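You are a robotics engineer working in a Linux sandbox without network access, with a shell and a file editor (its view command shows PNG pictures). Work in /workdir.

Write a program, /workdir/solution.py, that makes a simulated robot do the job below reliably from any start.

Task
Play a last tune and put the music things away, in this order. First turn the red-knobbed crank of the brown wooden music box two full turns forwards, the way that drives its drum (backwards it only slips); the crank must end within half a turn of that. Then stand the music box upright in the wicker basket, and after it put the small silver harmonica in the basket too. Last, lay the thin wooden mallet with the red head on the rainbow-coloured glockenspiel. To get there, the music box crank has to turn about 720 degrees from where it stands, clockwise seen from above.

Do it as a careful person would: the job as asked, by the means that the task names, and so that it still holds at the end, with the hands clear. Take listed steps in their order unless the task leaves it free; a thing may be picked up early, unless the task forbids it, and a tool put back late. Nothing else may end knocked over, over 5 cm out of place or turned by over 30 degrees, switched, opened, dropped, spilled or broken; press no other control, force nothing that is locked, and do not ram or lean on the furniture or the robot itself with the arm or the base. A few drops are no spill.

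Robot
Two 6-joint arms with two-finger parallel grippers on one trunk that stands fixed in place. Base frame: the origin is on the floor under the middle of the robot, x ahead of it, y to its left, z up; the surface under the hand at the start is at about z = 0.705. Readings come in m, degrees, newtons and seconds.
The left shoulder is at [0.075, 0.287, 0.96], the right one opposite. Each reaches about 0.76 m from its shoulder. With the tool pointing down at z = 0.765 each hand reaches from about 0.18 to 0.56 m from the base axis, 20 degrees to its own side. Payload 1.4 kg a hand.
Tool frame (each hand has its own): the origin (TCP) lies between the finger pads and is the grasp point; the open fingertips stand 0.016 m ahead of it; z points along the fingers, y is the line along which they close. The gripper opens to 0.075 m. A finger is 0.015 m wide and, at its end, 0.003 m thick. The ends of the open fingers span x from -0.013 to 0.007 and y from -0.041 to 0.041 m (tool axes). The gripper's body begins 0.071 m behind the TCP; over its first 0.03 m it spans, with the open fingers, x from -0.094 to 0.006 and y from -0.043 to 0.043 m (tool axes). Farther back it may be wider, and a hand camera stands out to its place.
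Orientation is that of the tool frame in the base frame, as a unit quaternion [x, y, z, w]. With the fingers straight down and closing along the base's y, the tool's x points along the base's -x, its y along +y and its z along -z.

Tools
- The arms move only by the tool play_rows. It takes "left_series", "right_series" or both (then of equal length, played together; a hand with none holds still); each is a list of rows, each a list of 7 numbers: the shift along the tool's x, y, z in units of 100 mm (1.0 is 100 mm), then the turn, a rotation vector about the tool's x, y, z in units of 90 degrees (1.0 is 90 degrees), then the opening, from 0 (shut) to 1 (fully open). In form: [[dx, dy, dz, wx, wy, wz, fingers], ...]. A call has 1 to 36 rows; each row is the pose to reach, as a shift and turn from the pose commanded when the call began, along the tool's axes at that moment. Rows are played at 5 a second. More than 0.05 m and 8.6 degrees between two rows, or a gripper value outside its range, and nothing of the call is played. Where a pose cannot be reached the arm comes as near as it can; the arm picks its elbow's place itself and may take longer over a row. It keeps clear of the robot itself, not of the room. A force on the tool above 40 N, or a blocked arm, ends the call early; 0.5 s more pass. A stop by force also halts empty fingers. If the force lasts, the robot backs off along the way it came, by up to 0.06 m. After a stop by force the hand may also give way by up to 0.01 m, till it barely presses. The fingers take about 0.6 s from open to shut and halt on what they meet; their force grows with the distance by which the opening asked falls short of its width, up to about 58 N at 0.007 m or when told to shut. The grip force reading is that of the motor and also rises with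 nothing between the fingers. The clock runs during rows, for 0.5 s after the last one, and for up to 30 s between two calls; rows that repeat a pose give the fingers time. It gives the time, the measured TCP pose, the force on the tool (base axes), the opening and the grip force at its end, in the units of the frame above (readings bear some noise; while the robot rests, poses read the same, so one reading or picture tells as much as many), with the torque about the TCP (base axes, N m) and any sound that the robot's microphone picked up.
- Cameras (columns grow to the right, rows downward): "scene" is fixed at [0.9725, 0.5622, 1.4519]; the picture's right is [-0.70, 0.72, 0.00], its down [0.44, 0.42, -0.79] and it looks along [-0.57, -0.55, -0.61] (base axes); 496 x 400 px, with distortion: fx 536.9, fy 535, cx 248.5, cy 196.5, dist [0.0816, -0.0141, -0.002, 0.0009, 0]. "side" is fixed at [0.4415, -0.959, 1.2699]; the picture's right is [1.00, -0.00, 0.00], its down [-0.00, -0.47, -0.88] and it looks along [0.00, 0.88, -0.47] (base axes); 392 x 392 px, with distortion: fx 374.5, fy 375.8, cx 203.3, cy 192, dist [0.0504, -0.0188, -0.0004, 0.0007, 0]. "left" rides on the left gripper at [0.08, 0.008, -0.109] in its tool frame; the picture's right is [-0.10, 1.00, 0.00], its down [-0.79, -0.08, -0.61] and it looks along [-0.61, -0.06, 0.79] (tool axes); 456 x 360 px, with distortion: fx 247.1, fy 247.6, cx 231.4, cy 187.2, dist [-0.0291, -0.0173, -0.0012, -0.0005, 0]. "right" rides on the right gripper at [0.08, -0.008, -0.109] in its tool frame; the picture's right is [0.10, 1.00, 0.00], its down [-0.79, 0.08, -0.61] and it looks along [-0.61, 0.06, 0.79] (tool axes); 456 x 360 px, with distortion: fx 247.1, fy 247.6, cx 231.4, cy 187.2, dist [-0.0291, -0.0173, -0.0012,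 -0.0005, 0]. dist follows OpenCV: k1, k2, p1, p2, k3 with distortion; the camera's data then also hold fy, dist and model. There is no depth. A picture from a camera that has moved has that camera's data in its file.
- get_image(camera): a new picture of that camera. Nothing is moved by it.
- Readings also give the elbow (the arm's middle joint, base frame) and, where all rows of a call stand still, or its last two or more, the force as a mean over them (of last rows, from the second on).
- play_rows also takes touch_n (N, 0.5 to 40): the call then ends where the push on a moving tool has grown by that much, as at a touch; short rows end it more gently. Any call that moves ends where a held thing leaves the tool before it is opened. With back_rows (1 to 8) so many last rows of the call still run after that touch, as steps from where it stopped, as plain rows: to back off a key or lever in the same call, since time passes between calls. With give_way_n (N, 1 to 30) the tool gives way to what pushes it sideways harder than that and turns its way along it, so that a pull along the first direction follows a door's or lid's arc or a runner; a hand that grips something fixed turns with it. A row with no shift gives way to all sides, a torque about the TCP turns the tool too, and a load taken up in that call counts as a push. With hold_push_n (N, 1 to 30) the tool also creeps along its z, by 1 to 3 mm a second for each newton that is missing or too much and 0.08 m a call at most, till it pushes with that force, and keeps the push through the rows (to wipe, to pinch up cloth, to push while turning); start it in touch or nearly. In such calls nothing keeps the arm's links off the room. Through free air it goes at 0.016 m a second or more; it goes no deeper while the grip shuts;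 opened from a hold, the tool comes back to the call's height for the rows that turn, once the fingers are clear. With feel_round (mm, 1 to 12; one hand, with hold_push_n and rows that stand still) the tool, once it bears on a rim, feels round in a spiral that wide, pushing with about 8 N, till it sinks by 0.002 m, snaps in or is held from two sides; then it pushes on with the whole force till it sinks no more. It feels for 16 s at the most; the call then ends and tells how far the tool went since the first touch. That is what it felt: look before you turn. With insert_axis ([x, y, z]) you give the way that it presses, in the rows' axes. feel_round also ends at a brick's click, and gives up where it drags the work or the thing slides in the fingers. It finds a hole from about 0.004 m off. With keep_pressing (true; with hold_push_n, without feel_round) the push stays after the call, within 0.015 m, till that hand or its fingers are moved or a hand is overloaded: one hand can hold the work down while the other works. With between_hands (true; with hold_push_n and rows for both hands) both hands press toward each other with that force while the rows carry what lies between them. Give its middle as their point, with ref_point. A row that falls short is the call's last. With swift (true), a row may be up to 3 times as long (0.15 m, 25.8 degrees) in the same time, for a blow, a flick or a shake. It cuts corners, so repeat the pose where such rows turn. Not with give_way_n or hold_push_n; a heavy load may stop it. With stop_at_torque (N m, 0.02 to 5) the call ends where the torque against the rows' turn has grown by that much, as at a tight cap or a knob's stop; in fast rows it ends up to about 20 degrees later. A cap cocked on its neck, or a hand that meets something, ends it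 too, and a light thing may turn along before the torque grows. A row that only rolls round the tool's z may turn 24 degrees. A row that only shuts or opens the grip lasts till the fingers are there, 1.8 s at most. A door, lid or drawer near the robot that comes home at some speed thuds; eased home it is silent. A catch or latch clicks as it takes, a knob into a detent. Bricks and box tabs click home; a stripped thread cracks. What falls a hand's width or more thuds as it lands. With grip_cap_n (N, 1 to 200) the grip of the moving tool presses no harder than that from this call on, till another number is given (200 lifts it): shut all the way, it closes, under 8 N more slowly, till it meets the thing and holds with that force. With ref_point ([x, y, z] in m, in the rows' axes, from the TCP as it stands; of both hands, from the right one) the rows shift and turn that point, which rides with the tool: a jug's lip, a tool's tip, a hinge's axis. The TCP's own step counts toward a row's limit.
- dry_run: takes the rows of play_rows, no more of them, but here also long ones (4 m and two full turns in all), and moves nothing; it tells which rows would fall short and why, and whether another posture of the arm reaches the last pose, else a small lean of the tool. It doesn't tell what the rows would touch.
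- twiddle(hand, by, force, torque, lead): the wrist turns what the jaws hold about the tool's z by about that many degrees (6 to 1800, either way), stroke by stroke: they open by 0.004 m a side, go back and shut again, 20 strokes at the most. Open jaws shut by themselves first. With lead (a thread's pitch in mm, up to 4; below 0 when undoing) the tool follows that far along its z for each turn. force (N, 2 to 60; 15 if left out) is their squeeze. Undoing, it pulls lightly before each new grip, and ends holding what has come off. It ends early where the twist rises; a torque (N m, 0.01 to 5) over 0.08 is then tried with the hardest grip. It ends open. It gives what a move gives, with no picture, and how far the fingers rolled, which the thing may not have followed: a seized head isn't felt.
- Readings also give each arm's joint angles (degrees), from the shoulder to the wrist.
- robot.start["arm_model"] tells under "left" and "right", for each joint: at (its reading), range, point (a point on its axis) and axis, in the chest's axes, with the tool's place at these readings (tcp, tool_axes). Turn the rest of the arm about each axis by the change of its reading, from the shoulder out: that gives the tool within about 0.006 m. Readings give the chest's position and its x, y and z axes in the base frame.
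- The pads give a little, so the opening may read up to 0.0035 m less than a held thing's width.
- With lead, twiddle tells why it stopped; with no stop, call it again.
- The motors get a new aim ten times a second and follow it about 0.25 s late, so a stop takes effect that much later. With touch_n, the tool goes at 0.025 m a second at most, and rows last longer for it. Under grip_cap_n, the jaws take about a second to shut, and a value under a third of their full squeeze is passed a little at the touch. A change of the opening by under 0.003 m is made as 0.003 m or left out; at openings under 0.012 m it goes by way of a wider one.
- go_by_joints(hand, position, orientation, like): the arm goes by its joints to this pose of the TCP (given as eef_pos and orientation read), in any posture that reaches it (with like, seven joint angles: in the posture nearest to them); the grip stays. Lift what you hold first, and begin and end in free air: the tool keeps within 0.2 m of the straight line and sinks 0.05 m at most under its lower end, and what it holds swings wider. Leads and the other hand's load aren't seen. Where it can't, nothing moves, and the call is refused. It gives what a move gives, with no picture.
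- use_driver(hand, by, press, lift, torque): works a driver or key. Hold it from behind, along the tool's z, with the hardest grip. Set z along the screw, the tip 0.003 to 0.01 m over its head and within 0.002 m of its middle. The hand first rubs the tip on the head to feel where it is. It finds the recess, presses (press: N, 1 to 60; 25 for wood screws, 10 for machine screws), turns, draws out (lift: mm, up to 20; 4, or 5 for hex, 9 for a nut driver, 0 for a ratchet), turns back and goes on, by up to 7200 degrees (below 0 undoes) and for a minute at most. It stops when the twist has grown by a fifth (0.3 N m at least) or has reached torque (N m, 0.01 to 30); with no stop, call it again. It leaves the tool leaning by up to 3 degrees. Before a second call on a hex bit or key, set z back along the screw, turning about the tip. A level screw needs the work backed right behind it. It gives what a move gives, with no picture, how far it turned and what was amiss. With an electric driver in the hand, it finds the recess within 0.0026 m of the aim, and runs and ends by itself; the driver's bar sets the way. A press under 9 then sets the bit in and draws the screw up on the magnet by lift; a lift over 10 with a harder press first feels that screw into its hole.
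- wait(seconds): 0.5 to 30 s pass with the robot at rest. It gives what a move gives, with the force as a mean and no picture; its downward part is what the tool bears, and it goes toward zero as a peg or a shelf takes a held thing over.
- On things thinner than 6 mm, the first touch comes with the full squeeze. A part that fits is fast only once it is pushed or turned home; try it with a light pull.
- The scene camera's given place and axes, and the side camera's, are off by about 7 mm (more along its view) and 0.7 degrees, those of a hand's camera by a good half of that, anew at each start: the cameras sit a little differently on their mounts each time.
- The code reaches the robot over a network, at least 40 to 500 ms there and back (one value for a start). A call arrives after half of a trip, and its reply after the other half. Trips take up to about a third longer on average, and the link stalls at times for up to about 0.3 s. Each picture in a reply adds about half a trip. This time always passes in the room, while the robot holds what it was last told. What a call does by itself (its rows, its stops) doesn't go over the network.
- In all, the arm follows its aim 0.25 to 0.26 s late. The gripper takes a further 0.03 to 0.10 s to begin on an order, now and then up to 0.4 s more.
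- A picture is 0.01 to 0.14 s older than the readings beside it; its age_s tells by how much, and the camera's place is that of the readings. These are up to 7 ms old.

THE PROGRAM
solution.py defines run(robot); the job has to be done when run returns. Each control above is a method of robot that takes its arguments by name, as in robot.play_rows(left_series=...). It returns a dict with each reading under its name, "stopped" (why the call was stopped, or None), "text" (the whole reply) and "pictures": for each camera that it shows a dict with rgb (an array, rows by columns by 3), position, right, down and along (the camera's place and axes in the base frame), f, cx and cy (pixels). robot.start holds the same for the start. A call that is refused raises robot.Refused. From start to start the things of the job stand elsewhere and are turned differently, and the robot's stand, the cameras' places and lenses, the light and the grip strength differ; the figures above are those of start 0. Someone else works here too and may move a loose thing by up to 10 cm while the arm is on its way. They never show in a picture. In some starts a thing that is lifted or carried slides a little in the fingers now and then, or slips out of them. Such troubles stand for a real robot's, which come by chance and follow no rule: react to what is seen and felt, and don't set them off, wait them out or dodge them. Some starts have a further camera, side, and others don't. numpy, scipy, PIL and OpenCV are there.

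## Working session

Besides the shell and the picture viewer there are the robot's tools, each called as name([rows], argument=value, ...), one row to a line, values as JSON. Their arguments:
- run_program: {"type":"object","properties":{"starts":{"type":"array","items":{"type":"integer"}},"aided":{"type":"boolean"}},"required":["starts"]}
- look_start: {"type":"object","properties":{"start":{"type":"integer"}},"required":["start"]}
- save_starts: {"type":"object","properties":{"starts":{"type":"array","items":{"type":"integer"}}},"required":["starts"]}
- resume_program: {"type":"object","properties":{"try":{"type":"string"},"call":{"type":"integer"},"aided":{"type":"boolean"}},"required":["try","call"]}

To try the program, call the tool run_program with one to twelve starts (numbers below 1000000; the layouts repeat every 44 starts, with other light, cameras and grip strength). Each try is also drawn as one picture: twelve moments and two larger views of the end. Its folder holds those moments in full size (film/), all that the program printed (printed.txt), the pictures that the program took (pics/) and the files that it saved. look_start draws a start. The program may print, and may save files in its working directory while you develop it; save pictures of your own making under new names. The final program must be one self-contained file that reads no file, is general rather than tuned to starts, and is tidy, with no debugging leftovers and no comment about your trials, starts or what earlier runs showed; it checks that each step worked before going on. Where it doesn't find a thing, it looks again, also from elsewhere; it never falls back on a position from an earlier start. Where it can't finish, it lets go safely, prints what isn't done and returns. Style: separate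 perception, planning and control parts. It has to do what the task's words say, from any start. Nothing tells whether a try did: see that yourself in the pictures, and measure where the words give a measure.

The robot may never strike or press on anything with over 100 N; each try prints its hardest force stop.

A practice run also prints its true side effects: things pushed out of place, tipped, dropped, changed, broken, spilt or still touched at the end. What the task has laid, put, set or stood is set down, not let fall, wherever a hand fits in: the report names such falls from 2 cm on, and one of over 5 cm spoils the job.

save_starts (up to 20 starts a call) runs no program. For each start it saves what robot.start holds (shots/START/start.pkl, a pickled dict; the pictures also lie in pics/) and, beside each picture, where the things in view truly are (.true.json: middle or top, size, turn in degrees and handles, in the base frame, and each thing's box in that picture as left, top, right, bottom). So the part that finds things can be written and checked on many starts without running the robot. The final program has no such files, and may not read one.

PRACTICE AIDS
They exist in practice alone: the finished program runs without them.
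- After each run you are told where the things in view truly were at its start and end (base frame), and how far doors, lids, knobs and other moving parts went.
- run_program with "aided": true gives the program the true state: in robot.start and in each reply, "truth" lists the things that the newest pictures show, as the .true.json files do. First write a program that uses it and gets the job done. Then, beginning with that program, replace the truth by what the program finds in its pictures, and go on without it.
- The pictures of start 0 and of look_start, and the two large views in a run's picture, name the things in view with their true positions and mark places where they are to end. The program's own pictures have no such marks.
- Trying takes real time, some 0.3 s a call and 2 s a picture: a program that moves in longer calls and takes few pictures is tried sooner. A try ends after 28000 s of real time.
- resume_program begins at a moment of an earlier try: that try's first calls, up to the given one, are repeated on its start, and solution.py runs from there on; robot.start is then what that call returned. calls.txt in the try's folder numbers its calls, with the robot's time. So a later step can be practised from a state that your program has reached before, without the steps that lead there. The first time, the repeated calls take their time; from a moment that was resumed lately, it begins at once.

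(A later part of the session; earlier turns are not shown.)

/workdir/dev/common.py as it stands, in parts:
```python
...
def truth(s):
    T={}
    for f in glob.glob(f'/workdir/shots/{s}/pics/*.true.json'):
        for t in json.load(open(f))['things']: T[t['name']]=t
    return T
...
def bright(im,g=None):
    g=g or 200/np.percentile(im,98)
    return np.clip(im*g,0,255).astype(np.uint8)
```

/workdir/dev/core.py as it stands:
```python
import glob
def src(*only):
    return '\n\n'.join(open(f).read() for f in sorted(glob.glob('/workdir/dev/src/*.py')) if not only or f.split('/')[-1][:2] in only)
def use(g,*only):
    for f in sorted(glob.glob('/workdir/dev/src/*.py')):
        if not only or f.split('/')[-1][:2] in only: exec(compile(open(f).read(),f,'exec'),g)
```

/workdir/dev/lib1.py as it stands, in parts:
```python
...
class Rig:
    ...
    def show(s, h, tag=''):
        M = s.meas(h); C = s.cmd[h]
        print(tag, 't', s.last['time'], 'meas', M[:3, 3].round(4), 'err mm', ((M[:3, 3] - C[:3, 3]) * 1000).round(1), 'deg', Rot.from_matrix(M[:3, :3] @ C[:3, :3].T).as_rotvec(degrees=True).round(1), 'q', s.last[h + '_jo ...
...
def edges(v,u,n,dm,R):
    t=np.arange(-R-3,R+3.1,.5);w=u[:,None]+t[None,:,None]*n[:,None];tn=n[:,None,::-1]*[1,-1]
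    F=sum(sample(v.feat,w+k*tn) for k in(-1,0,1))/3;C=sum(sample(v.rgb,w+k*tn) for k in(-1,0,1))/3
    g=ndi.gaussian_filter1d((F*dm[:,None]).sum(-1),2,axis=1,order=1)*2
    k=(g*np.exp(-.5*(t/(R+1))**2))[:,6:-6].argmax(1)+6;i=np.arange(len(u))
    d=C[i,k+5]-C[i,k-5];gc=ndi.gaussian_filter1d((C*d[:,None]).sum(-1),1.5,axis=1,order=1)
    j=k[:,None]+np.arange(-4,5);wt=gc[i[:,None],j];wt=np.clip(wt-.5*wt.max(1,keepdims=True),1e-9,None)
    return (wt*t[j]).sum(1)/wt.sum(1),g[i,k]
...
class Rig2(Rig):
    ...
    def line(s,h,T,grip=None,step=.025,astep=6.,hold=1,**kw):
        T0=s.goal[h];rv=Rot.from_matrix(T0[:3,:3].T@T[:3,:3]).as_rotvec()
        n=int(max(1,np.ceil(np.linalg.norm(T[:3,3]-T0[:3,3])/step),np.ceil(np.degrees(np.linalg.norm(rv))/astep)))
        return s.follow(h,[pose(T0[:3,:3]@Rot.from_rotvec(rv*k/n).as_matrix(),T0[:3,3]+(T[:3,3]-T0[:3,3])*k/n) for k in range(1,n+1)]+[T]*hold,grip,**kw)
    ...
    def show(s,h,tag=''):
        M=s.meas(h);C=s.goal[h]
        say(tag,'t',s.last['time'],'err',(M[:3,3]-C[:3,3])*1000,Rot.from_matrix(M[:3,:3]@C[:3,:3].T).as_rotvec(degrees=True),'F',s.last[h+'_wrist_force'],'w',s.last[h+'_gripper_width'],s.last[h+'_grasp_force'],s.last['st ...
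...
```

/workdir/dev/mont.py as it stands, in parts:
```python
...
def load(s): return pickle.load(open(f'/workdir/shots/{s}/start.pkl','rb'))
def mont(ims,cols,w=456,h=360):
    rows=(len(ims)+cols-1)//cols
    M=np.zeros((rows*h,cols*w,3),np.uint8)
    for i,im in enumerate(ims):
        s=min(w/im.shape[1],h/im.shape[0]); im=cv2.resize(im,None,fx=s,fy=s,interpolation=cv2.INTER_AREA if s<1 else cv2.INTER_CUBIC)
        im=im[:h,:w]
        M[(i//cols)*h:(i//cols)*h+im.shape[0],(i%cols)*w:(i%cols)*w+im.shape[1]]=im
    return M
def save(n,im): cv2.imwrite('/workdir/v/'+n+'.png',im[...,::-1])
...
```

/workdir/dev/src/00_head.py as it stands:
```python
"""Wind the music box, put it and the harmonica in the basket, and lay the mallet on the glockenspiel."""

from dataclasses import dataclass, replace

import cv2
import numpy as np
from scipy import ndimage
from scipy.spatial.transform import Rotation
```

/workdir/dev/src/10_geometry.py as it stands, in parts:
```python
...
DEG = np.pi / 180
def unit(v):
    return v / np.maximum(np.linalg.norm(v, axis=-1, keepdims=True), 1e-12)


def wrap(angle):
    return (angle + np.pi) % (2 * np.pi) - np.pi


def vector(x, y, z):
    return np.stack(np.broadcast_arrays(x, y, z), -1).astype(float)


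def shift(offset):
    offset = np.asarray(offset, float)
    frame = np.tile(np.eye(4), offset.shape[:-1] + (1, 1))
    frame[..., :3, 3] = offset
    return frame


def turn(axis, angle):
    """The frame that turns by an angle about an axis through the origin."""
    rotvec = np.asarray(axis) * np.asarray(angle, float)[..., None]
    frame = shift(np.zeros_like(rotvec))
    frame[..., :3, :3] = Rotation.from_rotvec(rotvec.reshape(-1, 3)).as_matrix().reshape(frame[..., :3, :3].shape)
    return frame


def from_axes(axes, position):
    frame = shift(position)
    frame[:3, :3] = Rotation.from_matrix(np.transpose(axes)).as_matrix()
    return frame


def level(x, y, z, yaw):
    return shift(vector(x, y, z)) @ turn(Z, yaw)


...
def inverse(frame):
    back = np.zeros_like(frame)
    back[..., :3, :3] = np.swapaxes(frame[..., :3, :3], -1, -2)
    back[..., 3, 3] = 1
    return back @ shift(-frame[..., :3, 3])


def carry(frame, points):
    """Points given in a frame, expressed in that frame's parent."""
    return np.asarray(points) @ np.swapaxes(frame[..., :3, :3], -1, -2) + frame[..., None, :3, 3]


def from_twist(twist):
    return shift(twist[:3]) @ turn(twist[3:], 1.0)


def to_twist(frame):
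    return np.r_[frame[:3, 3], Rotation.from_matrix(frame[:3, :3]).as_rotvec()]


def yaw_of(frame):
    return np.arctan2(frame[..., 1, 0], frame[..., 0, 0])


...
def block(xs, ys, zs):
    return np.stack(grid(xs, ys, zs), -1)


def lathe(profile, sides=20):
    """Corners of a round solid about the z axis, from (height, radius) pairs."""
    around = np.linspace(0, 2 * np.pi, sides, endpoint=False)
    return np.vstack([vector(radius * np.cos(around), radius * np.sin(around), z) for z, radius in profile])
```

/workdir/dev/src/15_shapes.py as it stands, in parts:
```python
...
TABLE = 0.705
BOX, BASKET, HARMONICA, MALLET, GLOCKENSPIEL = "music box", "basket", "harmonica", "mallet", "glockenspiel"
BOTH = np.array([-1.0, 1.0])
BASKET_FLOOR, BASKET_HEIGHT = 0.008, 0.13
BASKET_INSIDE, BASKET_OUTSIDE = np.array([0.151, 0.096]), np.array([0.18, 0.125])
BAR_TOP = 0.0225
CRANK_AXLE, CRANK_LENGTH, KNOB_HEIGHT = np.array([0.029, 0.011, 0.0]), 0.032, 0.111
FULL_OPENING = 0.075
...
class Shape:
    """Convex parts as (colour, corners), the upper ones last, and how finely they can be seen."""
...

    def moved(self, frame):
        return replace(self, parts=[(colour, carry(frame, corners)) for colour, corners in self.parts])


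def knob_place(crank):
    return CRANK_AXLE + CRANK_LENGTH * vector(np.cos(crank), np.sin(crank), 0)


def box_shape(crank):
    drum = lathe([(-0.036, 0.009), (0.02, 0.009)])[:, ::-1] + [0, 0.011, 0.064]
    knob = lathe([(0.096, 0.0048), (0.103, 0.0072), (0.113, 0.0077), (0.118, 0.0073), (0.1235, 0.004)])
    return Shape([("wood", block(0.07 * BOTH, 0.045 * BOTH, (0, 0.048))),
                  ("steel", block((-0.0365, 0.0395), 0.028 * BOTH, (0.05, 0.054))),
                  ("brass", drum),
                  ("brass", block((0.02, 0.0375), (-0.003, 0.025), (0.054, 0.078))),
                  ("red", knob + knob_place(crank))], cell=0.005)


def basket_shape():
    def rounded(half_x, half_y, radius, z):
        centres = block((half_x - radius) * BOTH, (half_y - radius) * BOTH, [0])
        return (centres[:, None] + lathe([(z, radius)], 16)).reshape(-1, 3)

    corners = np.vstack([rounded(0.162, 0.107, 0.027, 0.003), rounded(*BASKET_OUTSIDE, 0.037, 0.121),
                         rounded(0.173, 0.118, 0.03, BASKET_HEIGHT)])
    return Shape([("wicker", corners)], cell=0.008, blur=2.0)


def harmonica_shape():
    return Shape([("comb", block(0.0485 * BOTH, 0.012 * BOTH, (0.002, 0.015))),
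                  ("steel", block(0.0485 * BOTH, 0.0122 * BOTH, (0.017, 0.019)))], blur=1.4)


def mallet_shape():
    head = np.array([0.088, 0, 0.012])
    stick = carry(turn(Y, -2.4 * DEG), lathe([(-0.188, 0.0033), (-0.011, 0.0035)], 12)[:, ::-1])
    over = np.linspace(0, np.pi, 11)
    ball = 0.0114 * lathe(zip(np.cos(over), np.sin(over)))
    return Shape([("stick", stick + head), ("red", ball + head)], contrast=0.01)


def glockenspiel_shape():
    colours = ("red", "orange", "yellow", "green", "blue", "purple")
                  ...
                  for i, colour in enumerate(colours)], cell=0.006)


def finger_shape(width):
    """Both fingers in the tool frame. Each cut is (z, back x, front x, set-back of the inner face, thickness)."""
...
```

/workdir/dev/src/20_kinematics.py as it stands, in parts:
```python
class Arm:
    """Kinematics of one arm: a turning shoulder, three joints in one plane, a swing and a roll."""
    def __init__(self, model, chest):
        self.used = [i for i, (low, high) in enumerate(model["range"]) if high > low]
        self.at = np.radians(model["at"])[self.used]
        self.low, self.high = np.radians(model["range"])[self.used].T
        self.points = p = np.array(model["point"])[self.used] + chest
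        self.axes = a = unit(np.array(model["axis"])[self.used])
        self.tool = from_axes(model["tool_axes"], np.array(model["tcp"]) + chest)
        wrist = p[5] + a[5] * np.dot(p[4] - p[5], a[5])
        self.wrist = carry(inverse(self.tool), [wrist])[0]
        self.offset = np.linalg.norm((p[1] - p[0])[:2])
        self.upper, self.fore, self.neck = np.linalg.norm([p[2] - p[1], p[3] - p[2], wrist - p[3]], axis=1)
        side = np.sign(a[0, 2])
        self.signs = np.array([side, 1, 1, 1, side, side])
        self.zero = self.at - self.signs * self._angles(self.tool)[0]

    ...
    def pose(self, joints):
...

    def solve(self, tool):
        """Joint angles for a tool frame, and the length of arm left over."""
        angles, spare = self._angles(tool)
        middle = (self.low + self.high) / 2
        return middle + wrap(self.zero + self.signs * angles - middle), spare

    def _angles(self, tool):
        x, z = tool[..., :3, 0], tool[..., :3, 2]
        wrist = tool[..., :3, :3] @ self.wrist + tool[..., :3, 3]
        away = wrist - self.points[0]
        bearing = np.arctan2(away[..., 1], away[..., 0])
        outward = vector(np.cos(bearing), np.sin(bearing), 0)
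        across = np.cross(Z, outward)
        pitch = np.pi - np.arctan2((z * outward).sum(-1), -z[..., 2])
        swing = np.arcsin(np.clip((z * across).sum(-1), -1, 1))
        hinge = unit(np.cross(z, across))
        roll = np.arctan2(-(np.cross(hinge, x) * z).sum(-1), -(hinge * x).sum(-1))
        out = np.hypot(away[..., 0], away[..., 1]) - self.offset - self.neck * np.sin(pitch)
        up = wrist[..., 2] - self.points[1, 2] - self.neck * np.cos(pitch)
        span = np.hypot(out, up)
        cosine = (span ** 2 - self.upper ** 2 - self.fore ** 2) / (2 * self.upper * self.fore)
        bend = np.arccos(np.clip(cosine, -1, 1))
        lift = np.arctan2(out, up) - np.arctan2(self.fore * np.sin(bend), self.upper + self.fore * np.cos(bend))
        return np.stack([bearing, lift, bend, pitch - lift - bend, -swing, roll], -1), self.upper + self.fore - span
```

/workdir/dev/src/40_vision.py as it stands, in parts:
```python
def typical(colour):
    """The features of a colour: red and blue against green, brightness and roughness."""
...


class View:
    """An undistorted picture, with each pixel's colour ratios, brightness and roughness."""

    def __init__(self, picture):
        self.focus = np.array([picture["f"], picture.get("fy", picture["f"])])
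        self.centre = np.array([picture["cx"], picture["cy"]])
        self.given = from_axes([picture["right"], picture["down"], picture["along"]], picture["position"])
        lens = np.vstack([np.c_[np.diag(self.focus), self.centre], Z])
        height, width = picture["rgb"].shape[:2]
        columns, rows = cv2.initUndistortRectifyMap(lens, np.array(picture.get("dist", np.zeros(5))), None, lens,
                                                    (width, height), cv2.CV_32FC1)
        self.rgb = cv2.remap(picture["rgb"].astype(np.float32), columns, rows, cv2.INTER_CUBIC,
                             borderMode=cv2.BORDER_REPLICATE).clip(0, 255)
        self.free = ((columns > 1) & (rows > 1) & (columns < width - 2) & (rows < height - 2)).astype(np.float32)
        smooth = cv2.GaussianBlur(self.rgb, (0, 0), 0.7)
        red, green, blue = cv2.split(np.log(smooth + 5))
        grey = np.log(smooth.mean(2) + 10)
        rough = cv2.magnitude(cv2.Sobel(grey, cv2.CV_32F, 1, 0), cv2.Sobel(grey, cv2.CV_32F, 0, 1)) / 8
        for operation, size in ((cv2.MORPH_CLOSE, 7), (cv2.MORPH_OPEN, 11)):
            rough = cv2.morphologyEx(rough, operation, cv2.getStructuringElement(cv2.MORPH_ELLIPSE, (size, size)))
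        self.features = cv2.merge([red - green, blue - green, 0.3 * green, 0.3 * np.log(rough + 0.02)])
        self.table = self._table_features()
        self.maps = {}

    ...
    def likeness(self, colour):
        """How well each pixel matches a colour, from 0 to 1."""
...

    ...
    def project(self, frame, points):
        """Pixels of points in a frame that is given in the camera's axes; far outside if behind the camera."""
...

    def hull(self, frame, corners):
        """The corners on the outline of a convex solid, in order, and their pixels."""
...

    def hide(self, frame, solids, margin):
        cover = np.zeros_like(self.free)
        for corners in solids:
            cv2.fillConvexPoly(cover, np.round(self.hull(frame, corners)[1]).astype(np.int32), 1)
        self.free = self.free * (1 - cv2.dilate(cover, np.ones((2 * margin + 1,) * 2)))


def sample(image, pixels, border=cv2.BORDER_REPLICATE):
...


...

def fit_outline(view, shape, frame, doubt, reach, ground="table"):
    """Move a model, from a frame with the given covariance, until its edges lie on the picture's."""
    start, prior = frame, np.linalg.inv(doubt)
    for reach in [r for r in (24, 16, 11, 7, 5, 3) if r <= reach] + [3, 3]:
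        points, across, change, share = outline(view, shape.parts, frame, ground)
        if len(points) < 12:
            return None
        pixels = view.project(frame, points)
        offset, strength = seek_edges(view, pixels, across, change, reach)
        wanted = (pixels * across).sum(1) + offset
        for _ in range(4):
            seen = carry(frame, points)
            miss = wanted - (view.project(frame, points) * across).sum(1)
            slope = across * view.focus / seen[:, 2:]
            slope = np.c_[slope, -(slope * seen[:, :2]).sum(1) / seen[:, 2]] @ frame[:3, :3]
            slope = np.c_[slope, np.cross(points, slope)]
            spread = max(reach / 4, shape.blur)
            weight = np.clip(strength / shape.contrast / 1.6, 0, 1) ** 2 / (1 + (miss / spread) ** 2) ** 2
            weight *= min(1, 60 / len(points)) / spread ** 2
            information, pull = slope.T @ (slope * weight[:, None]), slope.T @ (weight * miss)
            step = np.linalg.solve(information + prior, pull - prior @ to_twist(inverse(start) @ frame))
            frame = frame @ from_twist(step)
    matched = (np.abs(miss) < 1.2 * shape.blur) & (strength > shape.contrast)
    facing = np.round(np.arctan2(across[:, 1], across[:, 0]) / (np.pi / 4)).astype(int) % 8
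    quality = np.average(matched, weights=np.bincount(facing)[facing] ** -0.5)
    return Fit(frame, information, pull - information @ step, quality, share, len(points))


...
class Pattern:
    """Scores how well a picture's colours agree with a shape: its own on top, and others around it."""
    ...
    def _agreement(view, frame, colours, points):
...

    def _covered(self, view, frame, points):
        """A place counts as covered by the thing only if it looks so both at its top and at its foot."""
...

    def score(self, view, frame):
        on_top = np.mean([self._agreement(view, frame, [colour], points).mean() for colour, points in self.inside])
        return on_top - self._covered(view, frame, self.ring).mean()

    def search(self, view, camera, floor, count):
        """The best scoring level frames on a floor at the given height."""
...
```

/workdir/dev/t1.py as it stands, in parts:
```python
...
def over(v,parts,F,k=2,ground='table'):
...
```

```bash
cd /workdir/dev
python - <<'E'
import re
p='src/10_geometry.py';s=open(p).read()
s=s.replace('''    return shift(twist[:3]) @ turn(twist[3:], 1.0)''','''    return shift(twist[..., :3]) @ turn(twist[..., 3:], 1.0)''')
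s=s.replace('''    return np.r_[frame[:3, 3], Rotation.from_matrix(frame[:3, :3]).as_rotvec()]''','''    rotvec = Rotation.from_matrix(frame[..., :3, :3].reshape(-1, 3, 3)).as_rotvec()
    return np.concatenate([frame[..., :3, 3], rotvec.reshape(frame.shape[:-2] + (3,))], -1)''')
s=s.replace('''def yaw_of(frame):''','''def apart(first, second):
    """The distance and the angle between two frames."""
    twist = to_twist(inverse(first) @ second)
    return np.linalg.norm(twist[..., :3], axis=-1), np.linalg.norm(twist[..., 3:], axis=-1)


def yaw_of(frame):''')
open(p,'w').write(s)

p='src/15_shapes.py';s=open(p).read()
a=s.index('def box_shape');b=s.index('def basket_shape')
s=s[:a]+'''def box_shape():
    drum = lathe([(-0.036, 0.009), (0.02, 0.009)])[:, ::-1] + [0, 0.011, 0.064]
    return Shape([("wood", block(0.07 * BOTH, 0.045 * BOTH, (0, 0.048))),
                  ("steel", block((-0.0365, 0.0395), 0.028 * BOTH, (0.05, 0.054))),
                  ("brass", drum),
                  ("brass", block((0.02, 0.0375), (-0.003, 0.025), (0.054, 0.078)))], cell=0.005)


'''+s[b:]
s=s.replace('''    return CRANK_AXLE + CRANK_LENGTH * vector(np.cos(crank), np.sin(crank), 0)''','''    return CRANK_AXLE + CRANK_LENGTH * vector(np.cos(crank), np.sin(crank), 0)''')
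s=s.replace('CRANK_AXLE, CRANK_LENGTH, KNOB_HEIGHT = np.array([0.029, 0.011, 0.0]), 0.032, 0.111','CRANK_AXLE, CRANK_LENGTH, KNOB_RADIUS = np.array([0.029, 0.011, 0.111]), 0.032, 0.0077')
s=s.replace('''
    def moved(self, frame):
        return replace(self, parts=[(colour, carry(frame, corners)) for colour, corners in self.parts])
''','')
s+='''

SHAPES = {BOX: box_shape(), BASKET: basket_shape(), HARMONICA: harmonica_shape(), MALLET: mallet_shape(),
          GLOCKENSPIEL: glockenspiel_shape()}
'''
open(p,'w').write(s)

p='src/20_kinematics.py';s=open(p).read()
s=s.replace('''    def solve(self, tool):''','''    def skeleton(self, joints):
        """The places of the shoulder, the elbow, the forearm's end and the wrist."""
        links = self.links(joints)
        places = [carry(links[i], [self.points[i]])[0] for i in (1, 2, 3)]
        return np.array(places + [carry(links[-1] @ self.tool, [self.wrist])[0]])

    def solve(self, tool):''')
s=s.replace('''        self.used = [i for i, (low, high) in enumerate(model["range"]) if high > low]
        self.at = np.radians(model["at"])[self.used]
        self.low, self.high = np.radians(model["range"])[self.used].T
        self.points = p = np.array(model["point"])[self.used] + chest
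        self.axes = a = unit(np.array(model["axis"])[self.used])''','''        used = [i for i, (low, high) in enumerate(model["range"]) if high > low]
        self.at = np.radians(model["at"])[used]
        self.low, self.high = np.radians(model["range"])[used].T
        self.points = p = np.array(model["point"])[used] + chest
        self.axes = a = unit(np.array(model["axis"])[used])''')
s=s.replace('self._angles(self.tool)[0]','self._angles(self.tool)')
s=s.replace('''        """Joint angles for a tool frame, and the length of arm left over."""
        angles, spare = self._angles(tool)
        middle = (self.low + self.high) / 2
        return middle + wrap(self.zero + self.signs * angles - middle), spare''','''        """Joint angles for a tool frame. Out of reach, the elbow is straight."""
        middle = (self.low + self.high) / 2
        return middle + wrap(self.zero + self.signs * self._angles(tool) - middle)''')
s=s.replace(''', -1), self.upper + self.fore - span''',''', -1)''')
open(p,'w').write(s)

p='src/40_vision.py';s=open(p).read()
s=s.replace('''def fit_outline(view, shape, frame, doubt, reach, ground="table"):
    """Move a model, from a frame with the given covariance, until its edges lie on the picture's."""
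    start, prior = frame, np.linalg.inv(doubt)
    for reach in [r for r in (24, 16, 11, 7, 5, 3) if r <= reach] + [3, 3]:''','''def fit_outline(view, shape, frame, expected, doubt, reaches, ground="table"):
    """Move a model from a first frame until its edges lie on the picture's, seeking them within so many
    pixels. It is held to an expected frame with the given covariance."""
    prior = np.linalg.inv(doubt)
    for reach in reaches:''')
s=s.replace('prior @ to_twist(inverse(start) @ frame)','prior @ to_twist(inverse(expected) @ frame)')
s=s.replace('''        on_top = np.mean([self._agreement(view, frame, [colour], points).mean() for colour, points in self.inside])
        return on_top - self._covered(view, frame, self.ring).mean()
''','''        on_top = [self._agreement(view, frame, [colour], points).mean(-1) for colour, points in self.inside]
        return np.mean(on_top, 0) - self._covered(view, frame, self.ring).mean(-1)

    def shown(self, view, frame):
        """The share of the shape that the picture can show."""
        return np.mean([sample(view.free, view.project(frame, points), cv2.BORDER_CONSTANT).mean()
                        for _, points in self.inside])
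''')
s=s.replace('''    def __init__(self, picture):
        self.focus''','''    def __init__(self, camera, picture):
        self.camera = camera
        self.focus''')
s=s.replace('''    def hide(self, frame, solids, margin):
        cover = np.zeros_like(self.free)
        for corners in solids:
            cv2.fillConvexPoly(cover, np.round(self.hull(frame, corners)[1]).astype(np.int32), 1)
        self.free = self.free * (1 - cv2.dilate(cover, np.ones((2 * margin + 1,) * 2)))
''','''    def without(self, frame, solids, margin):
        """This view with the given convex solids, and a margin of pixels around them, left out."""
        cover = np.zeros_like(self.free)
        for corners in solids:
            ahead = corners[carry(frame, corners)[:, 2] > 0.02]
            if len(ahead) > 2:
                cv2.fillConvexPoly(cover, np.round(self.hull(frame, ahead)[1]).astype(np.int32), 1)
        rest = copy.copy(self)
        rest.free = self.free * (1 - cv2.dilate(cover, np.ones((2 * margin + 1,) * 2)))
        return rest
''')
open(p,'w').write(s)
p='src/00_head.py';s=open(p).read()
s=s.replace('from dataclasses import dataclass, replace','import copy\nfrom dataclasses import dataclass')
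open(p,'w').write(s)
E
cat > src/17_bodies.py <<'E'
def slab(xs, ys, zs):
    """A cuboid as (frame, half sizes)."""
    low, high = np.array([xs, ys, zs]).T
    return shift((low + high) / 2), (high - low) / 2


def basket_walls():
    walls = []
    for quarter in range(4):
        depth, length = np.roll(BASKET_INSIDE, quarter)
        spin = turn(Z, quarter * np.pi / 2)
        walls.append((spin @ shift([depth + 0.0145, 0, 0.064]) @ turn(Y, 5 * DEG), np.array([0.008, length + 0.029, 0.066])))
        walls.append((spin @ level(depth + 0.008, length + 0.008, 0.065, np.pi / 4), np.array([0.008, 0.02, 0.065])))
    return walls


# The room that each thing takes up.
SLABS = {
    BOX: [slab(0.07 * BOTH, 0.045 * BOTH, (0, 0.05)), slab(0.04 * BOTH, 0.028 * BOTH, (0.05, 0.078)),
          slab((-0.005, 0.069), (-0.02, 0.042), (0.078, 0.125))],
    BASKET: basket_walls(),
    HARMONICA: [slab(0.051 * BOTH, 0.014 * BOTH, (0, 0.021))],
    MALLET: [slab((-0.1, 0.076), 0.004 * BOTH, (0, 0.015)), slab((0.076, 0.1), 0.012 * BOTH, (0, 0.024))],
    GLOCKENSPIEL: [slab(0.11 * BOTH, 0.0625 * BOTH, (0, 0.026))],
}


def slab_points(slabs, spacing=np.inf):
    """The corners of cuboids, with further points along their level edges."""
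    points = []
    for frame, half in slabs:
        xs, ys = (np.linspace(-h, h, 2 + int(2 * h / spacing)) for h in half[:2])
        zs = half[2] * BOTH
        points.append(carry(frame, np.unique(np.vstack([block(xs, ys[[0, -1]], zs), block(xs[[0, -1]], ys, zs)]), axis=0)))
    return np.vstack(points)


def finger_tips(width):
    return block((-0.0065, 0.0056), (width / 2 + 0.003) * BOTH, [0.0165])


def hand_balls(width):
    """Balls (x, y, z, radius) that mark the surface of the fingers, the palm, the wrist and the camera."""
    balls = []
    for up in np.linspace(0, 1, 6):
        xs = np.linspace(-0.007 - 0.08 * up, 0.006, 2 + int(3 * up))
        balls += [(*point, 0) for point in block(xs, (width / 2 + 0.003 + 0.021 * up ** 1.4) * BOTH, [0.0165 - 0.071 * up])]
    balls += [(*point, 0) for point in block(np.linspace(-0.094, 0.006, 5), 0.043 * BOTH, (-0.071, -0.101))]
    balls += [(-0.044, 0, z, 0.045) for z in (-0.125, -0.166, -0.205, -0.24)]
    return np.array(balls + [(0.03, 0, -0.115, 0.014), (0.08, 0, -0.109, 0.026)])
E
cat > src/45_belief.py <<'E'
class Belief:
    """A Kalman filter over the errors of the arms' readings, of the cameras' places, and the things' frames.

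    Each arm has a lasting bias in its joints and a slack that changes as it moves. A thing's frame is a
    twist away from its anchor, which is fixed in the room or in the hand that holds it."""
    BIAS, SLACK = np.radians([1.0, 1.0, 1.5, 2.5, 2.5, 2.5]), np.full(6, 0.4 * DEG)
    HAND_CAMERA = np.array([0.004, 0.004, 0.006, 0.5 * DEG, 0.5 * DEG, 0.5 * DEG])
    FIXED_CAMERA = np.array([0.008, 0.008, 0.015, 0.8 * DEG, 0.8 * DEG, 0.8 * DEG])
    FIT_NOISE = np.diag([0.0007, 0.0007, 0.0007, 0.25 * DEG, 0.25 * DEG, 0.25 * DEG]) ** 2
    FIT_WEIGHT = 0.25

    def __init__(self, arms, cameras):
        self.arms = arms
        spreads = {camera: self.HAND_CAMERA if camera in arms else self.FIXED_CAMERA for camera in cameras}
        spreads.update({(side, "bias"): self.BIAS for side in arms})
        spreads.update({(side, "slack"): self.SLACK for side in arms})
        spreads.update({name: np.zeros(6) for name in SHAPES})
        self.rows = {key: row for row, key in enumerate(spreads)}
        self.state = np.zeros((len(spreads), 6))
        self.doubt = np.diag(np.concatenate(list(spreads.values())) ** 2)
        self.joints, self.anchors, self.holders = {}, {}, {}

    def fork(self):
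        other = copy.copy(self)
        other.__dict__.update({key: value.copy() for key, value in vars(self).items()})
        return other

    def _part(self, key, state=None):
        return (self.state if state is None else state)[..., self.rows[key], :]

    def _fade(self, key, kept, spread):
        """Keep a share of what is known about one part, and add the given uncertainty."""
        span = slice(6 * self.rows[key], 6 * self.rows[key] + 6)
        self.state[self.rows[key]] *= kept
        self.doubt[span] *= kept
        self.doubt[:, span] *= kept
        self.doubt[span, span] += np.diag(spread) ** 2

    def move(self, side, joints):
        kept = np.exp(-np.linalg.norm(joints - self.joints.get(side, joints)) / (90 * DEG))
        self._fade((side, "slack"), kept, self.SLACK * np.sqrt(1 - kept ** 2))
        self.joints[side] = joints

    def anchor(self, name, frame, spread, holder=None):
        self._fade(name, 0, spread)
        self.anchors[name], self.holders[name] = frame, holder

    def loosen(self, name, spread):
        self._fade(name, 1, spread)

    def error(self, side, state=None):
        return self._part((side, "bias"), state) + self._part((side, "slack"), state)

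    def tool(self, side, state=None):
        return self.arms[side].pose(self.joints[side] + self.error(side, state))

    def thing(self, name, state=None):
        frame = self.anchors[name] @ from_twist(self._part(name, state))
        return self.tool(self.holders[name], state) @ frame if self.holders[name] else frame

    def camera(self, view, state=None):
        frame = view.given @ from_twist(self._part(view.camera, state))
        if view.camera in self.arms:
            read = self.arms[view.camera].pose(self.joints[view.camera])
            return self.tool(view.camera, state) @ inverse(read) @ frame
        return frame

    def _linearise(self, view, target):
        """The frame of a thing or a hand in a camera's axes, and how it changes with the state."""
        step, size = 1e-5, self.state.size
        states = self.state + step * np.eye(size + 1, size, -1).reshape(size + 1, -1, 6)
        frames = inverse(self.camera(view, states)) @ (self.tool if target in self.arms else self.thing)(target, states)
        return frames[0], to_twist(inverse(frames[0]) @ frames[1:]).T / step

    def expect(self, view, target):
        frame, slope = self._linearise(view, target)
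        return frame, slope @ self.doubt @ slope.T + self.FIT_NOISE

    def absorb(self, view, target, fit):
        soften = np.linalg.inv(np.eye(6) / self.FIT_WEIGHT + fit.information @ self.FIT_NOISE)
        information, pull, before = soften @ fit.information, soften @ fit.pull, self.state
        for _ in range(2):
            frame, slope = self._linearise(view, target)
            miss = to_twist(inverse(frame) @ fit.frame) + slope @ (self.state - before).ravel()
            gain = self.doubt @ slope.T @ np.linalg.inv(np.eye(6) + information @ slope @ self.doubt @ slope.T)
            self.state = before + (gain @ (information @ miss + pull)).reshape(-1, 6)
        doubt = self.doubt - gain @ information @ slope @ self.doubt
        self.doubt = (doubt + doubt.T) / 2
E
cat > src/47_world.py <<'E'
def lying(place, yaw):
    """The uncertainty of a thing that lies level."""
    return np.array([place, place, 0.0007, 0.3 * DEG, 0.3 * DEG, yaw * DEG])


def within(frame, half, points):
    """Whether points lie over a rectangle about a frame's origin."""
    return (np.abs(carry(inverse(frame), points)[..., :2]) < half).all(-1)


class World:
    """What the pictures and readings tell about the arms and the things."""
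    HELD = np.array([0.003, 0.003, 0.003, 3 * DEG, 3 * DEG, 3 * DEG])
    NEUTRAL, ENOUGH, SURE = 0.4, 0.12, 0.72

    def __init__(self, start):
        self.arms = {side: Arm(model, start["chest position"]) for side, model in start["arm_model"].items()}
        self.cameras = list(start["pictures"])
        self.belief = Belief(self.arms, self.cameras)
        self.patterns = {name: Pattern(shape) for name, shape in SHAPES.items()}
        self.table_colours = {camera: [] for camera in self.cameras}
        self.widths, self.crank = {}, None
        self.random = np.random.default_rng(0)
        self.feel(start)

    def feel(self, readings):
        for side, arm in self.arms.items():
            axes = Rotation.from_quat(readings[f"{side}_orientation"]).as_matrix().T
            self.belief.move(side, arm.solve(from_axes(axes, readings[f"{side}_eef_pos"])))
            self.widths[side] = readings[f"{side}_gripper_width"]

    def joints(self, side):
        return self.belief.joints[side] + self.belief.error(side)

    def tool(self, side):
        return self.belief.tool(side)

    def frame(self, name):
        return self.belief.thing(name)

    def held_by(self, side):
        return next((name for name, holder in self.belief.holders.items() if holder == side), None)

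    def resting(self):
        """The frames of all known things that no hand holds."""
        return {name: self.frame(name) for name, holder in self.belief.holders.items() if holder is None}

    def support(self, name, place):
        """What a thing at this place lies on: its name (None for the table) and its height."""
        things = self.resting()
        if name != BASKET and BASKET in things and within(things[BASKET], BASKET_INSIDE, [place])[0]:
            return BASKET, TABLE + BASKET_FLOOR
        if name == MALLET and GLOCKENSPIEL in things and within(things[GLOCKENSPIEL], (0.1, 0.055), [place])[0]:
            return GLOCKENSPIEL, TABLE + BAR_TOP
        return None, TABLE

    def _laid(self, name, frame):
        return level(*frame[:2, 3], self.support(name, frame[:3, 3])[1], yaw_of(frame))

    def take(self, name, side, grip):
        self.belief.anchor(name, inverse(grip), self.HELD, side)

    def leave(self, name):
        self.belief.anchor(name, self._laid(name, self.frame(name)), lying(0.006, 6))

    def develop(self, camera, picture):
        """A view of a picture in which the robot's own parts are left out."""
        view = View(camera, picture)
        colours = self.table_colours[camera]
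        if view.table is not None:
            colours.append(view.table)
        view.table = np.median(colours, 0) if colours else typical("table")
        if camera in self.arms and self.widths[camera] > 0.95 * FULL_OPENING:
            self._fit_fingers(view)
        eye = inverse(self.belief.camera(view))
        for side in self.arms:
            view = view.without(eye, self._arm_solids(side, side == camera), 3)
        return view

    def _fit_fingers(self, view):
        tips = copy.copy(view)
        tips.free = view.free * (np.arange(len(view.free)) < 0.755 * len(view.free))[:, None]
        frame, doubt = self.belief.expect(view, view.camera)
        fit = fit_outline(tips, finger_shape(self.widths[view.camera]), frame, frame, doubt, (16, 11, 7, 5, 3, 3, 3))
        if fit and fit.quality > 0.7:
            self.belief.absorb(view, view.camera, fit)

    def _arm_solids(self, side, hand_only):
        solids = [corners for _, corners in finger_shape(self.widths[side]).parts]
        solids.append(block((-0.094, 0.006), 0.05 * BOTH, (-0.058, -0.101)))
        if hand_only:
            return [carry(self.tool(side), corners) for corners in solids]
        solids.append(block((-0.09, 0.1), 0.025 * BOTH, (-0.09, -0.135)))
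        ball = 0.045 * lathe([(-0.9, 0.5), (0, 1), (0.9, 0.5)], 8)
        bones = np.vstack([self.arms[side].skeleton(self.joints(side)), carry(self.tool(side), [[-0.044, 0, -0.1]])])
        return ([carry(self.tool(side), corners) for corners in solids]
                + [np.vstack([ball + first, ball + second]) for first, second in zip(bones, bones[1:])])

    def _unobstructed(self, view, name):
        """The view without those parts of other things that could stand in front of this one."""
        base = self.frame(name)[2, 3] if name in self.belief.anchors else TABLE
        height = base + 0.6 * SHAPES[name].corners[:, 2].max()
        solids = [carry(self.frame(other), slab_points([piece])) for other in self.belief.anchors if other != name
                  for piece in SLABS[other]]
        solids = [np.maximum(corners, [-np.inf, -np.inf, height]) for corners in solids if corners[:, 2].max() > height + 0.01]
        return view.without(inverse(self.belief.camera(view)), solids, 1)

    def _match(self, belief, view, name, rough):
        """Lay a thing over a view near where a belief expects it, and correct the belief by that.
        Returns how well it matches, from 0 to 1, and how much this view counts."""
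        shape, pattern = SHAPES[name], self.patterns[name]
        expected, doubt = belief.expect(view, name)
        frame = expected
        if pattern.shown(view, frame) < 0.2:
            return 0.0, 0.0
        for scale in (1.3, 0.4) if rough else ():
            draws = self.random.normal(size=(250, 6)) * np.linspace(0, scale, 250)[:, None] ** 0.5
            frames = frame @ from_twist(draws @ np.linalg.cholesky(doubt).T)
            offsets = to_twist(inverse(expected) @ frames)
            frame = frames[np.argmax(pattern.score(view, frames) - 0.006 * (offsets @ np.linalg.inv(doubt) * offsets).sum(1))]
        inside = belief.holders[name] is None and self.support(name, belief.thing(name)[:3, 3])[0] == BASKET
        fit = fit_outline(view, shape, frame, expected, doubt, (11, 7, 5, 3, 3), "wicker" if inside else "table")
        shown = pattern.shown(view, fit.frame) if fit else 0
        if shown < 0.2:
            return 0.0, 0.0
        offset = to_twist(inverse(expected) @ fit.frame)
        surprise = max(offset @ np.linalg.solve(doubt, offset) - 16, 0)
        match = np.sqrt(max(pattern.score(view, fit.frame) / shown, 0) * fit.quality) * np.exp(-surprise / 40)
        if match > self.NEUTRAL + 0.05 and fit.quality > 0.45:
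            belief.absorb(view, name, fit)
        return match, min(shown, fit.share) * min(1, fit.count / 80) ** 0.5

    def _weigh(self, belief, views, name, found=None):
        """The evidence of all views for a belief about a thing, and whether one of them leaves no doubt."""
        matches = [self._match(belief, view, name, view is not found)
                   for view in sorted(views, key=lambda view: view is not found)]
        return (sum(weight * (match - self.NEUTRAL) for match, weight in matches),
                any(match > self.SURE and weight > 0.6 for match, weight in matches))

    def locate(self, name, views):
        """Bring a thing's frame up to date, searching the views if it is not where it was. Returns whether it was seen."""
        views = [self._unobstructed(view, name) for view in views]
        best, evidence, sure = self.belief.fork(), 0.0, False
        known, held = name in best.anchors, best.holders.get(name)
        if known:
            best.loosen(name, self.HELD if held else lying(0.001, 0.6))
            evidence, sure = self._weigh(best, views, name)
        if not (sure or held):
            bar = max(evidence + 0.1, 1.5 * self.ENOUGH) if known else self.ENOUGH
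            for view in views:
                for frame in self.patterns[name].search(view, self.belief.camera(view), TABLE, 2):
                    if self._possible(name, frame):
                        trial = self.belief.fork()
                        trial.anchor(name, self._laid(name, frame), lying(0.04, 8))
                        weight, _ = self._weigh(trial, views, name, view)
                        if weight > bar:
                            best, evidence, bar = trial, weight, weight
        if evidence > 0:
            self.belief = best
        return evidence > self.ENOUGH

    def _possible(self, name, frame):
        """A thing cannot lie in the middle of another one, unless that is meant to take it."""
        hosts = {BASKET} if name in (BOX, HARMONICA) else {GLOCKENSPIEL} if name == MALLET else set()
        return not any(within(place, 0.7 * np.abs(SHAPES[other].corners).max(0)[:2], [frame[:3, 3]])[0]
                       for other, place in self.resting().items() if other != name and other not in hosts and name != BASKET)

    def read_crank(self, views, middle):
        """Find the crank's angle, within half a turn of the given one, as that at which its knob looks red."""
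        cranks = middle + np.arange(-180, 180, 2) * DEG
        knobs = shift(knob_place(cranks))
        core = lathe([(-0.008, 0.004), (0, 0.005), (0.007, 0.004)], 6)
        scores, weights = np.zeros((2, len(cranks)))
        for view in views:
            eye = inverse(self.belief.camera(view))
            others = [carry(frame, corners) for name, frame in self.resting().items()
                      for colour, corners in SHAPES[name].parts if colour == "red"]
            frame = eye @ self.frame(BOX)
            aside = unit(np.cross(inverse(frame)[:3, 3] - CRANK_AXLE, Z))
            flanks = BOTH[:, None, None] * 1.9 * KNOB_RADIUS * aside + vector(0, 0, [-0.006, 0, 0.006])
            redness = view.likeness("red") * view.free
            dimmed = redness * (0.6 + 0.4 * view.without(eye, others, 2).free)
            inner, outer = (view.project(frame @ knobs, points) for points in (core, flanks.reshape(-1, 3)))
            weight = np.mean(view.focus) / np.linalg.norm(frame[:3, 3])
            scores += weight * (sample(dimmed, inner, cv2.BORDER_CONSTANT).mean(1) - 0.7 * sample(redness, outer).mean(1))
            weights += weight * (0.3 + 0.7 * sample(view.free, inner, cv2.BORDER_CONSTANT).mean(1))
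        scores = ndimage.gaussian_filter1d(scores / weights, 2, mode="wrap")
        if scores.max() < 0.3:
            return False
        offsets = wrap(cranks - cranks[scores.argmax()])
        peak = np.clip(scores - 0.6 * scores.max(), 0, None) * (np.abs(offsets) < 25 * DEG)
        self.crank = cranks[scores.argmax()] + np.average(offsets, weights=peak)
        return True
E
cat > w1.py <<'E'
from common import *
import core,time; core.use(globals(),'00','10','15','17','20','40','45','47')
np.set_printoptions(precision=1,suppress=True,linewidth=200)
TN={BOX:'music box',BASKET:'wicker basket',HARMONICA:'harmonica',MALLET:'glockenspiel mallet',GLOCKENSPIEL:'toy glockenspiel'}
def tframe(t): return level(*t['centre'][:2],.705,t['yaw']*DEG)
def err(W,n,T):
    if n not in W.belief.anchors: return '%s ---'%n[:4]
    E=W.frame(n);O=tframe(T[TN[n]]);dy=yaw_of(E)-yaw_of(O);dy=wrap(2*dy)/2 if n in(BASKET,HARMONICA) else wrap(dy)
    d=np.hypot(*(E-O)[:2,3])
    return '%s %3.0f %4.0f%s'%(n[:4],d*1000,dy/DEG,'!!' if d>.05 or abs(dy)>15*DEG else '')
if __name__=='__main__':
  for s in range(int(sys.argv[1]),60,2):
    t0=time.time();d=load(s);T=truth(s);W=World(d);V=[W.develop(c,p) for c,p in d['pictures'].items()];o=[]
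    for n in (BASKET,GLOCKENSPIEL,BOX,HARMONICA,MALLET): o.append(W.locate(n,V))
    c=BOX in W.belief.anchors and W.read_crank(V,0.)
    print(s,*[err(W,n,T)+('' if k else '?') for n,k in zip((BASKET,GLOCKENSPIEL,BOX,HARMONICA,MALLET),o)],'crank',c and round(W.crank/DEG),'%.0fs'%(time.time()-t0),sep=' | ',flush=True)
E
export OMP_NUM_THREADS=1; (timeout 500 python w1.py 0 > o0.txt 2>&1 &  timeout 500 python w1.py 1 > o1.txt 2>&1; wait); cat o0.txt o1.txt | sort -n
```

```text
0 | bask   9   -0 | gloc   4   -0 | musi   6   -0 | harm  10   -0 | mall   5   -1 | crank | 1 | 8s
1 | bask   6    0 | gloc   6   -0 | musi   6    0 | harm   5   -1 | mall   6    0 | crank | -1 | 7s
2 | bask   7   -0 | gloc   4   -0 | musi   6   -0 | harm  10    0 | mall   2   -0 | crank | 3 | 7s
3 | bask   6   -1 | gloc   7   -1 | musi   7   -0 | harm  13   -1 | mall   8   -1 | crank | 1 | 8s
4 | bask  12   -0 | gloc   8   -0 | musi   9   -0 | harm  12    0 | mall   9   -1 | crank | 2 | 8s
5 | bask   7    0 | gloc   2   -0 | musi   4   -1 | harm   8   -0 | mall   3    0 | crank | -4 | 8s
6 | bask  14   -0 | gloc  20    0 | musi  21   -0 | harm  19    1 | mall  16    0 | crank | -2 | 8s
7 | bask   2    1 | gloc   1   -1 | musi   2   -0 | harm   2   -1 | mall   2   -0 | crank | -2 | 7s
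8 | bask  11   -0 | gloc   9   -0 | musi   9    0 | harm  10    1 | mall   8   -0 | crank | 4 | 8s
9 | bask  15   -3 | gloc  16   -1 | musi  19   -1 | harm  23    0 | mall  19   -1 | crank | 5 | 7s
10 | bask   8   -1 | gloc   9   -0 | musi  10   -1 | harm  15   -1 | mall   7   -1 | crank | 3 | 8s
11 | bask   3   -0 | gloc   5   -0 | musi   6    0 | harm   7   -1 | mall   6   -1 | crank | 1 | 7s
12 | bask   1   -1 | gloc   5   -0 | musi   5   -0 | harm   6   -1 | mall   6    1 | crank | 1 | 8s
13 | bask  10   -0 | gloc   8    0 | musi   9    1 | harm  10    0 | mall   9    0 | crank | 0 | 8s
14 | bask   9    1 | gloc   1   -0 | musi   2   -0 | harm   2    0 | mall   2   -1 | crank | 6 | 8s
15 | bask   3   -1 | gloc   4   -1 | musi   2   -1 | harm   4   -1 | mall ---? | crank | -5 | 8s
16 | bask  11   -1 | gloc  13   -1 | musi  14   -1 | harm  11   -1 | mall  16    0 | crank | 1 | 7s
17 | bask   4    0 | gloc   3    1 | musi   4    1 | harm   3    0 | mall   3    0 | crank | 0 | 8s
18 | bask   5   -0 | gloc   1   -0 | musi   1   -0 | harm   6    1 | mall   1   -0 | crank | -3 | 8s
19 | bask   5    0 | gloc   2   -0 | musi   4   -0 | harm   3   -1 | mall   2   -1 | crank | 0 | 8s
20 | bask   1    1 | gloc   2    0 | musi   3    0 | harm   4   -0 | mall   4    0 | crank | -2 | 8s
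21 | bask   8   -1 | gloc   6    0 | musi   5   -0 | harm   2    1 | mall   5   -0 | crank | 1 | 9s
22 | bask   3   -0 | gloc   6    0 | musi   3   -1 | harm   4   -0 | mall   2   -1 | crank | 1 | 8s
23 | bask  29    2 | gloc   3    0 | musi   5   -1 | harm   4   -1 | mall   3    1 | crank | 4 | 8s
24 | bask   7   -0 | gloc   7   -0 | musi   8   -0 | harm   9    1 | mall   8   -1 | crank | 1 | 7s
25 | bask   3    0 | gloc   3    0 | musi   5   -0 | harm   7    1 | mall   3   -0 | crank | 1 | 7s
26 | bask  10    1 | gloc   7   -0 | musi   6    0 | harm   4   -1 | mall   8   -0 | crank | -4 | 8s
27 | bask   6    1 | gloc   2    0 | musi   3    0 | harm   6    1 | mall   2    1 | crank | 2 | 8s
28 | bask   7   -1 | gloc   3   -1 | musi   7   -0 | harm   9   -2 | mall   4   -1 | crank | 2 | 7s
29 | bask   7    1 | gloc   6   -0 | musi   5    0 | harm   6    1 | mall   7    0 | crank | -1 | 7s
30 | bask   7   -0 | gloc   6    1 | musi   6    0 | harm   6   -1 | mall   5    1 | crank | -2 | 7s
31 | bask  11    0 | gloc   2    0 | musi   3    1 | harm   4    1 | mall   3    1 | crank | 1 | 7s
32 | bask   4   -1 | gloc   5   -0 | musi   5   -0 | harm   6   -1 | mall   4   -1 | crank | -1 | 8s
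33 | bask   8   -1 | gloc   2   -0 | musi   2   -0 | harm   4   -1 | mall   1    0 | crank | 1 | 8s
34 | bask   4   -0 | gloc   3   -0 | musi   4    0 | harm   6   -1 | mall   2   -1 | crank | 3 | 7s
35 | bask   4    0 | gloc   2   -0 | musi   4    0 | harm   6    1 | mall   5    0 | crank | 1 | 7s
36 | bask   4    0 | gloc   5    1 | musi   6    1 | harm   5    1 | mall   3    1 | crank | 2 | 8s
37 | bask  13   -0 | gloc   3   -0 | musi   3   -0 | harm   2    1 | mall   3    0 | crank | 0 | 8s
38 | bask  19    1 | gloc   2    0 | musi   2   -1 | harm   2    0 | mall   4   -0 | crank | 2 | 7s
39 | bask   2   -0 | gloc   4    1 | musi   1    1 | harm   2   -1 | mall ---? | crank | -3 | 7s
40 | bask   5   -0 | gloc   6   -0 | musi   7   -1 | harm   6    0 | mall   3   -0 | crank | 3 | 7s
41 | bask   8   -1 | gloc   7   -0 | musi   7   -0 | harm   7    1 | mall   6   -0 | crank | 0 | 7s
42 | bask  14   -2 | gloc  10   -1 | musi  12   -1 | harm  16   -0 | mall  10   -1 | crank | -4 | 7s
43 | bask   3   -0 | gloc   8   -0 | musi   8   -0 | harm   8    1 | mall   6   -0 | crank | 2 | 7s
44 | bask   2   -1 | gloc   3    0 | musi   3   -0 | harm   3   -1 | mall   3   -0 | crank | 0 | 8s
45 | bask   7    0 | gloc   7   -0 | musi   8   -0 | harm   9   -1 | mall   6    0 | crank | 1 | 8s
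46 | bask   4   -0 | gloc   7   -1 | musi   8   -1 | harm  10    0 | mall   4   -1 | crank | 5 | 7s
47 | bask   8    0 | gloc   5   -0 | musi   5    0 | harm   6   -0 | mall   3   -0 | crank | 0 | 7s
48 | bask   9   -0 | gloc   8    0 | musi   6    0 | harm   9    0 | mall   7   -0 | crank | 0 | 8s
49 | bask  12   -0 | gloc   9   -1 | musi  12   -0 | harm  16    0 | mall  11    0 | crank | -3 | 7s
50 | bask   7    1 | gloc   2   -0 | musi   4    1 | harm   7   -0 | mall   4   -0 | crank | -1 | 7s
51 | bask   7   -0 | gloc  12   -0 | musi  11    0 | harm   8    0 | mall   9    1 | crank | 0 | 7s
52 | bask   7    0 | gloc   7   -0 | musi   9    0 | harm   9    1 | mall   7   -0 | crank | 3 | 8s
53 | bask  12    0 | gloc   4   -0 | musi   2   -0 | harm   2    1 | mall   2    1 | crank | 4 | 7s
54 | bask   3    0 | gloc   5   -0 | musi   2   -1 | harm   3   -0 | mall   7   -1 | crank | -1 | 7s
55 | bask   6    0 | gloc   5   -0 | musi   6    1 | harm   7   -1 | mall   4   -1 | crank | -2 | 7s
56 | bask   8    1 | gloc   6    0 | musi   5    0 | harm   5   -0 | mall   6    1 | crank | 1 | 7s
57 | bask   6    0 | gloc   5    0 | musi   7    0 | harm   7    1 | mall   7    0 | crank | 1 | 8s
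58 | bask   7    1 | gloc   8   -0 | musi   8   -0 | harm   8    1 | mall   6   -1 | crank | 4 | 8s
59 | bask   7   -0 | gloc   1   -1 | musi   4   -1 | harm   4   -1 | mall   3    0 | crank | -7 | 7s
```

```bash
cd /workdir/dev; cat > q.py <<'E'
from w1 import *
ims=[]
for s,c in((0,'side'),(3,'side'),(0,'scene'),(7,'scene')):
    d=load(s);W=World(d);v=W.develop(c,d['pictures'][c]);im=cv2.resize(bright(v.rgb,200/np.percentile(v.rgb,90)),None,fx=2,fy=2,interpolation=cv2.INTER_CUBIC);E=inverse(v.given)
    for sl in [slab((-.08,.12),(-.42,.42),(.85,.9)),slab((-.06,.06),(-.06,.06),(.5,.85)),slab((.02,.11),(.255,.345),(.9,1.)),slab((.02,.11),(-.345,-.255),(.9,1.))]:
        P=slab_points([sl]);px=v.project(E,P)*2+.5
        for i in range(8):
            for j in range(i):
                if (np.abs(P[i]-P[j])>1e-6).sum()==1: cv2.line(im,tuple(px[i].astype(int).tolist()),tuple(px[j].astype(int).tolist()),(0,255,0),1)
    ims.append(im)
save('a',mont(ims,2,900,700))
E
rm -f ../v/a.png; python q.py
```

```text
(no output)
```

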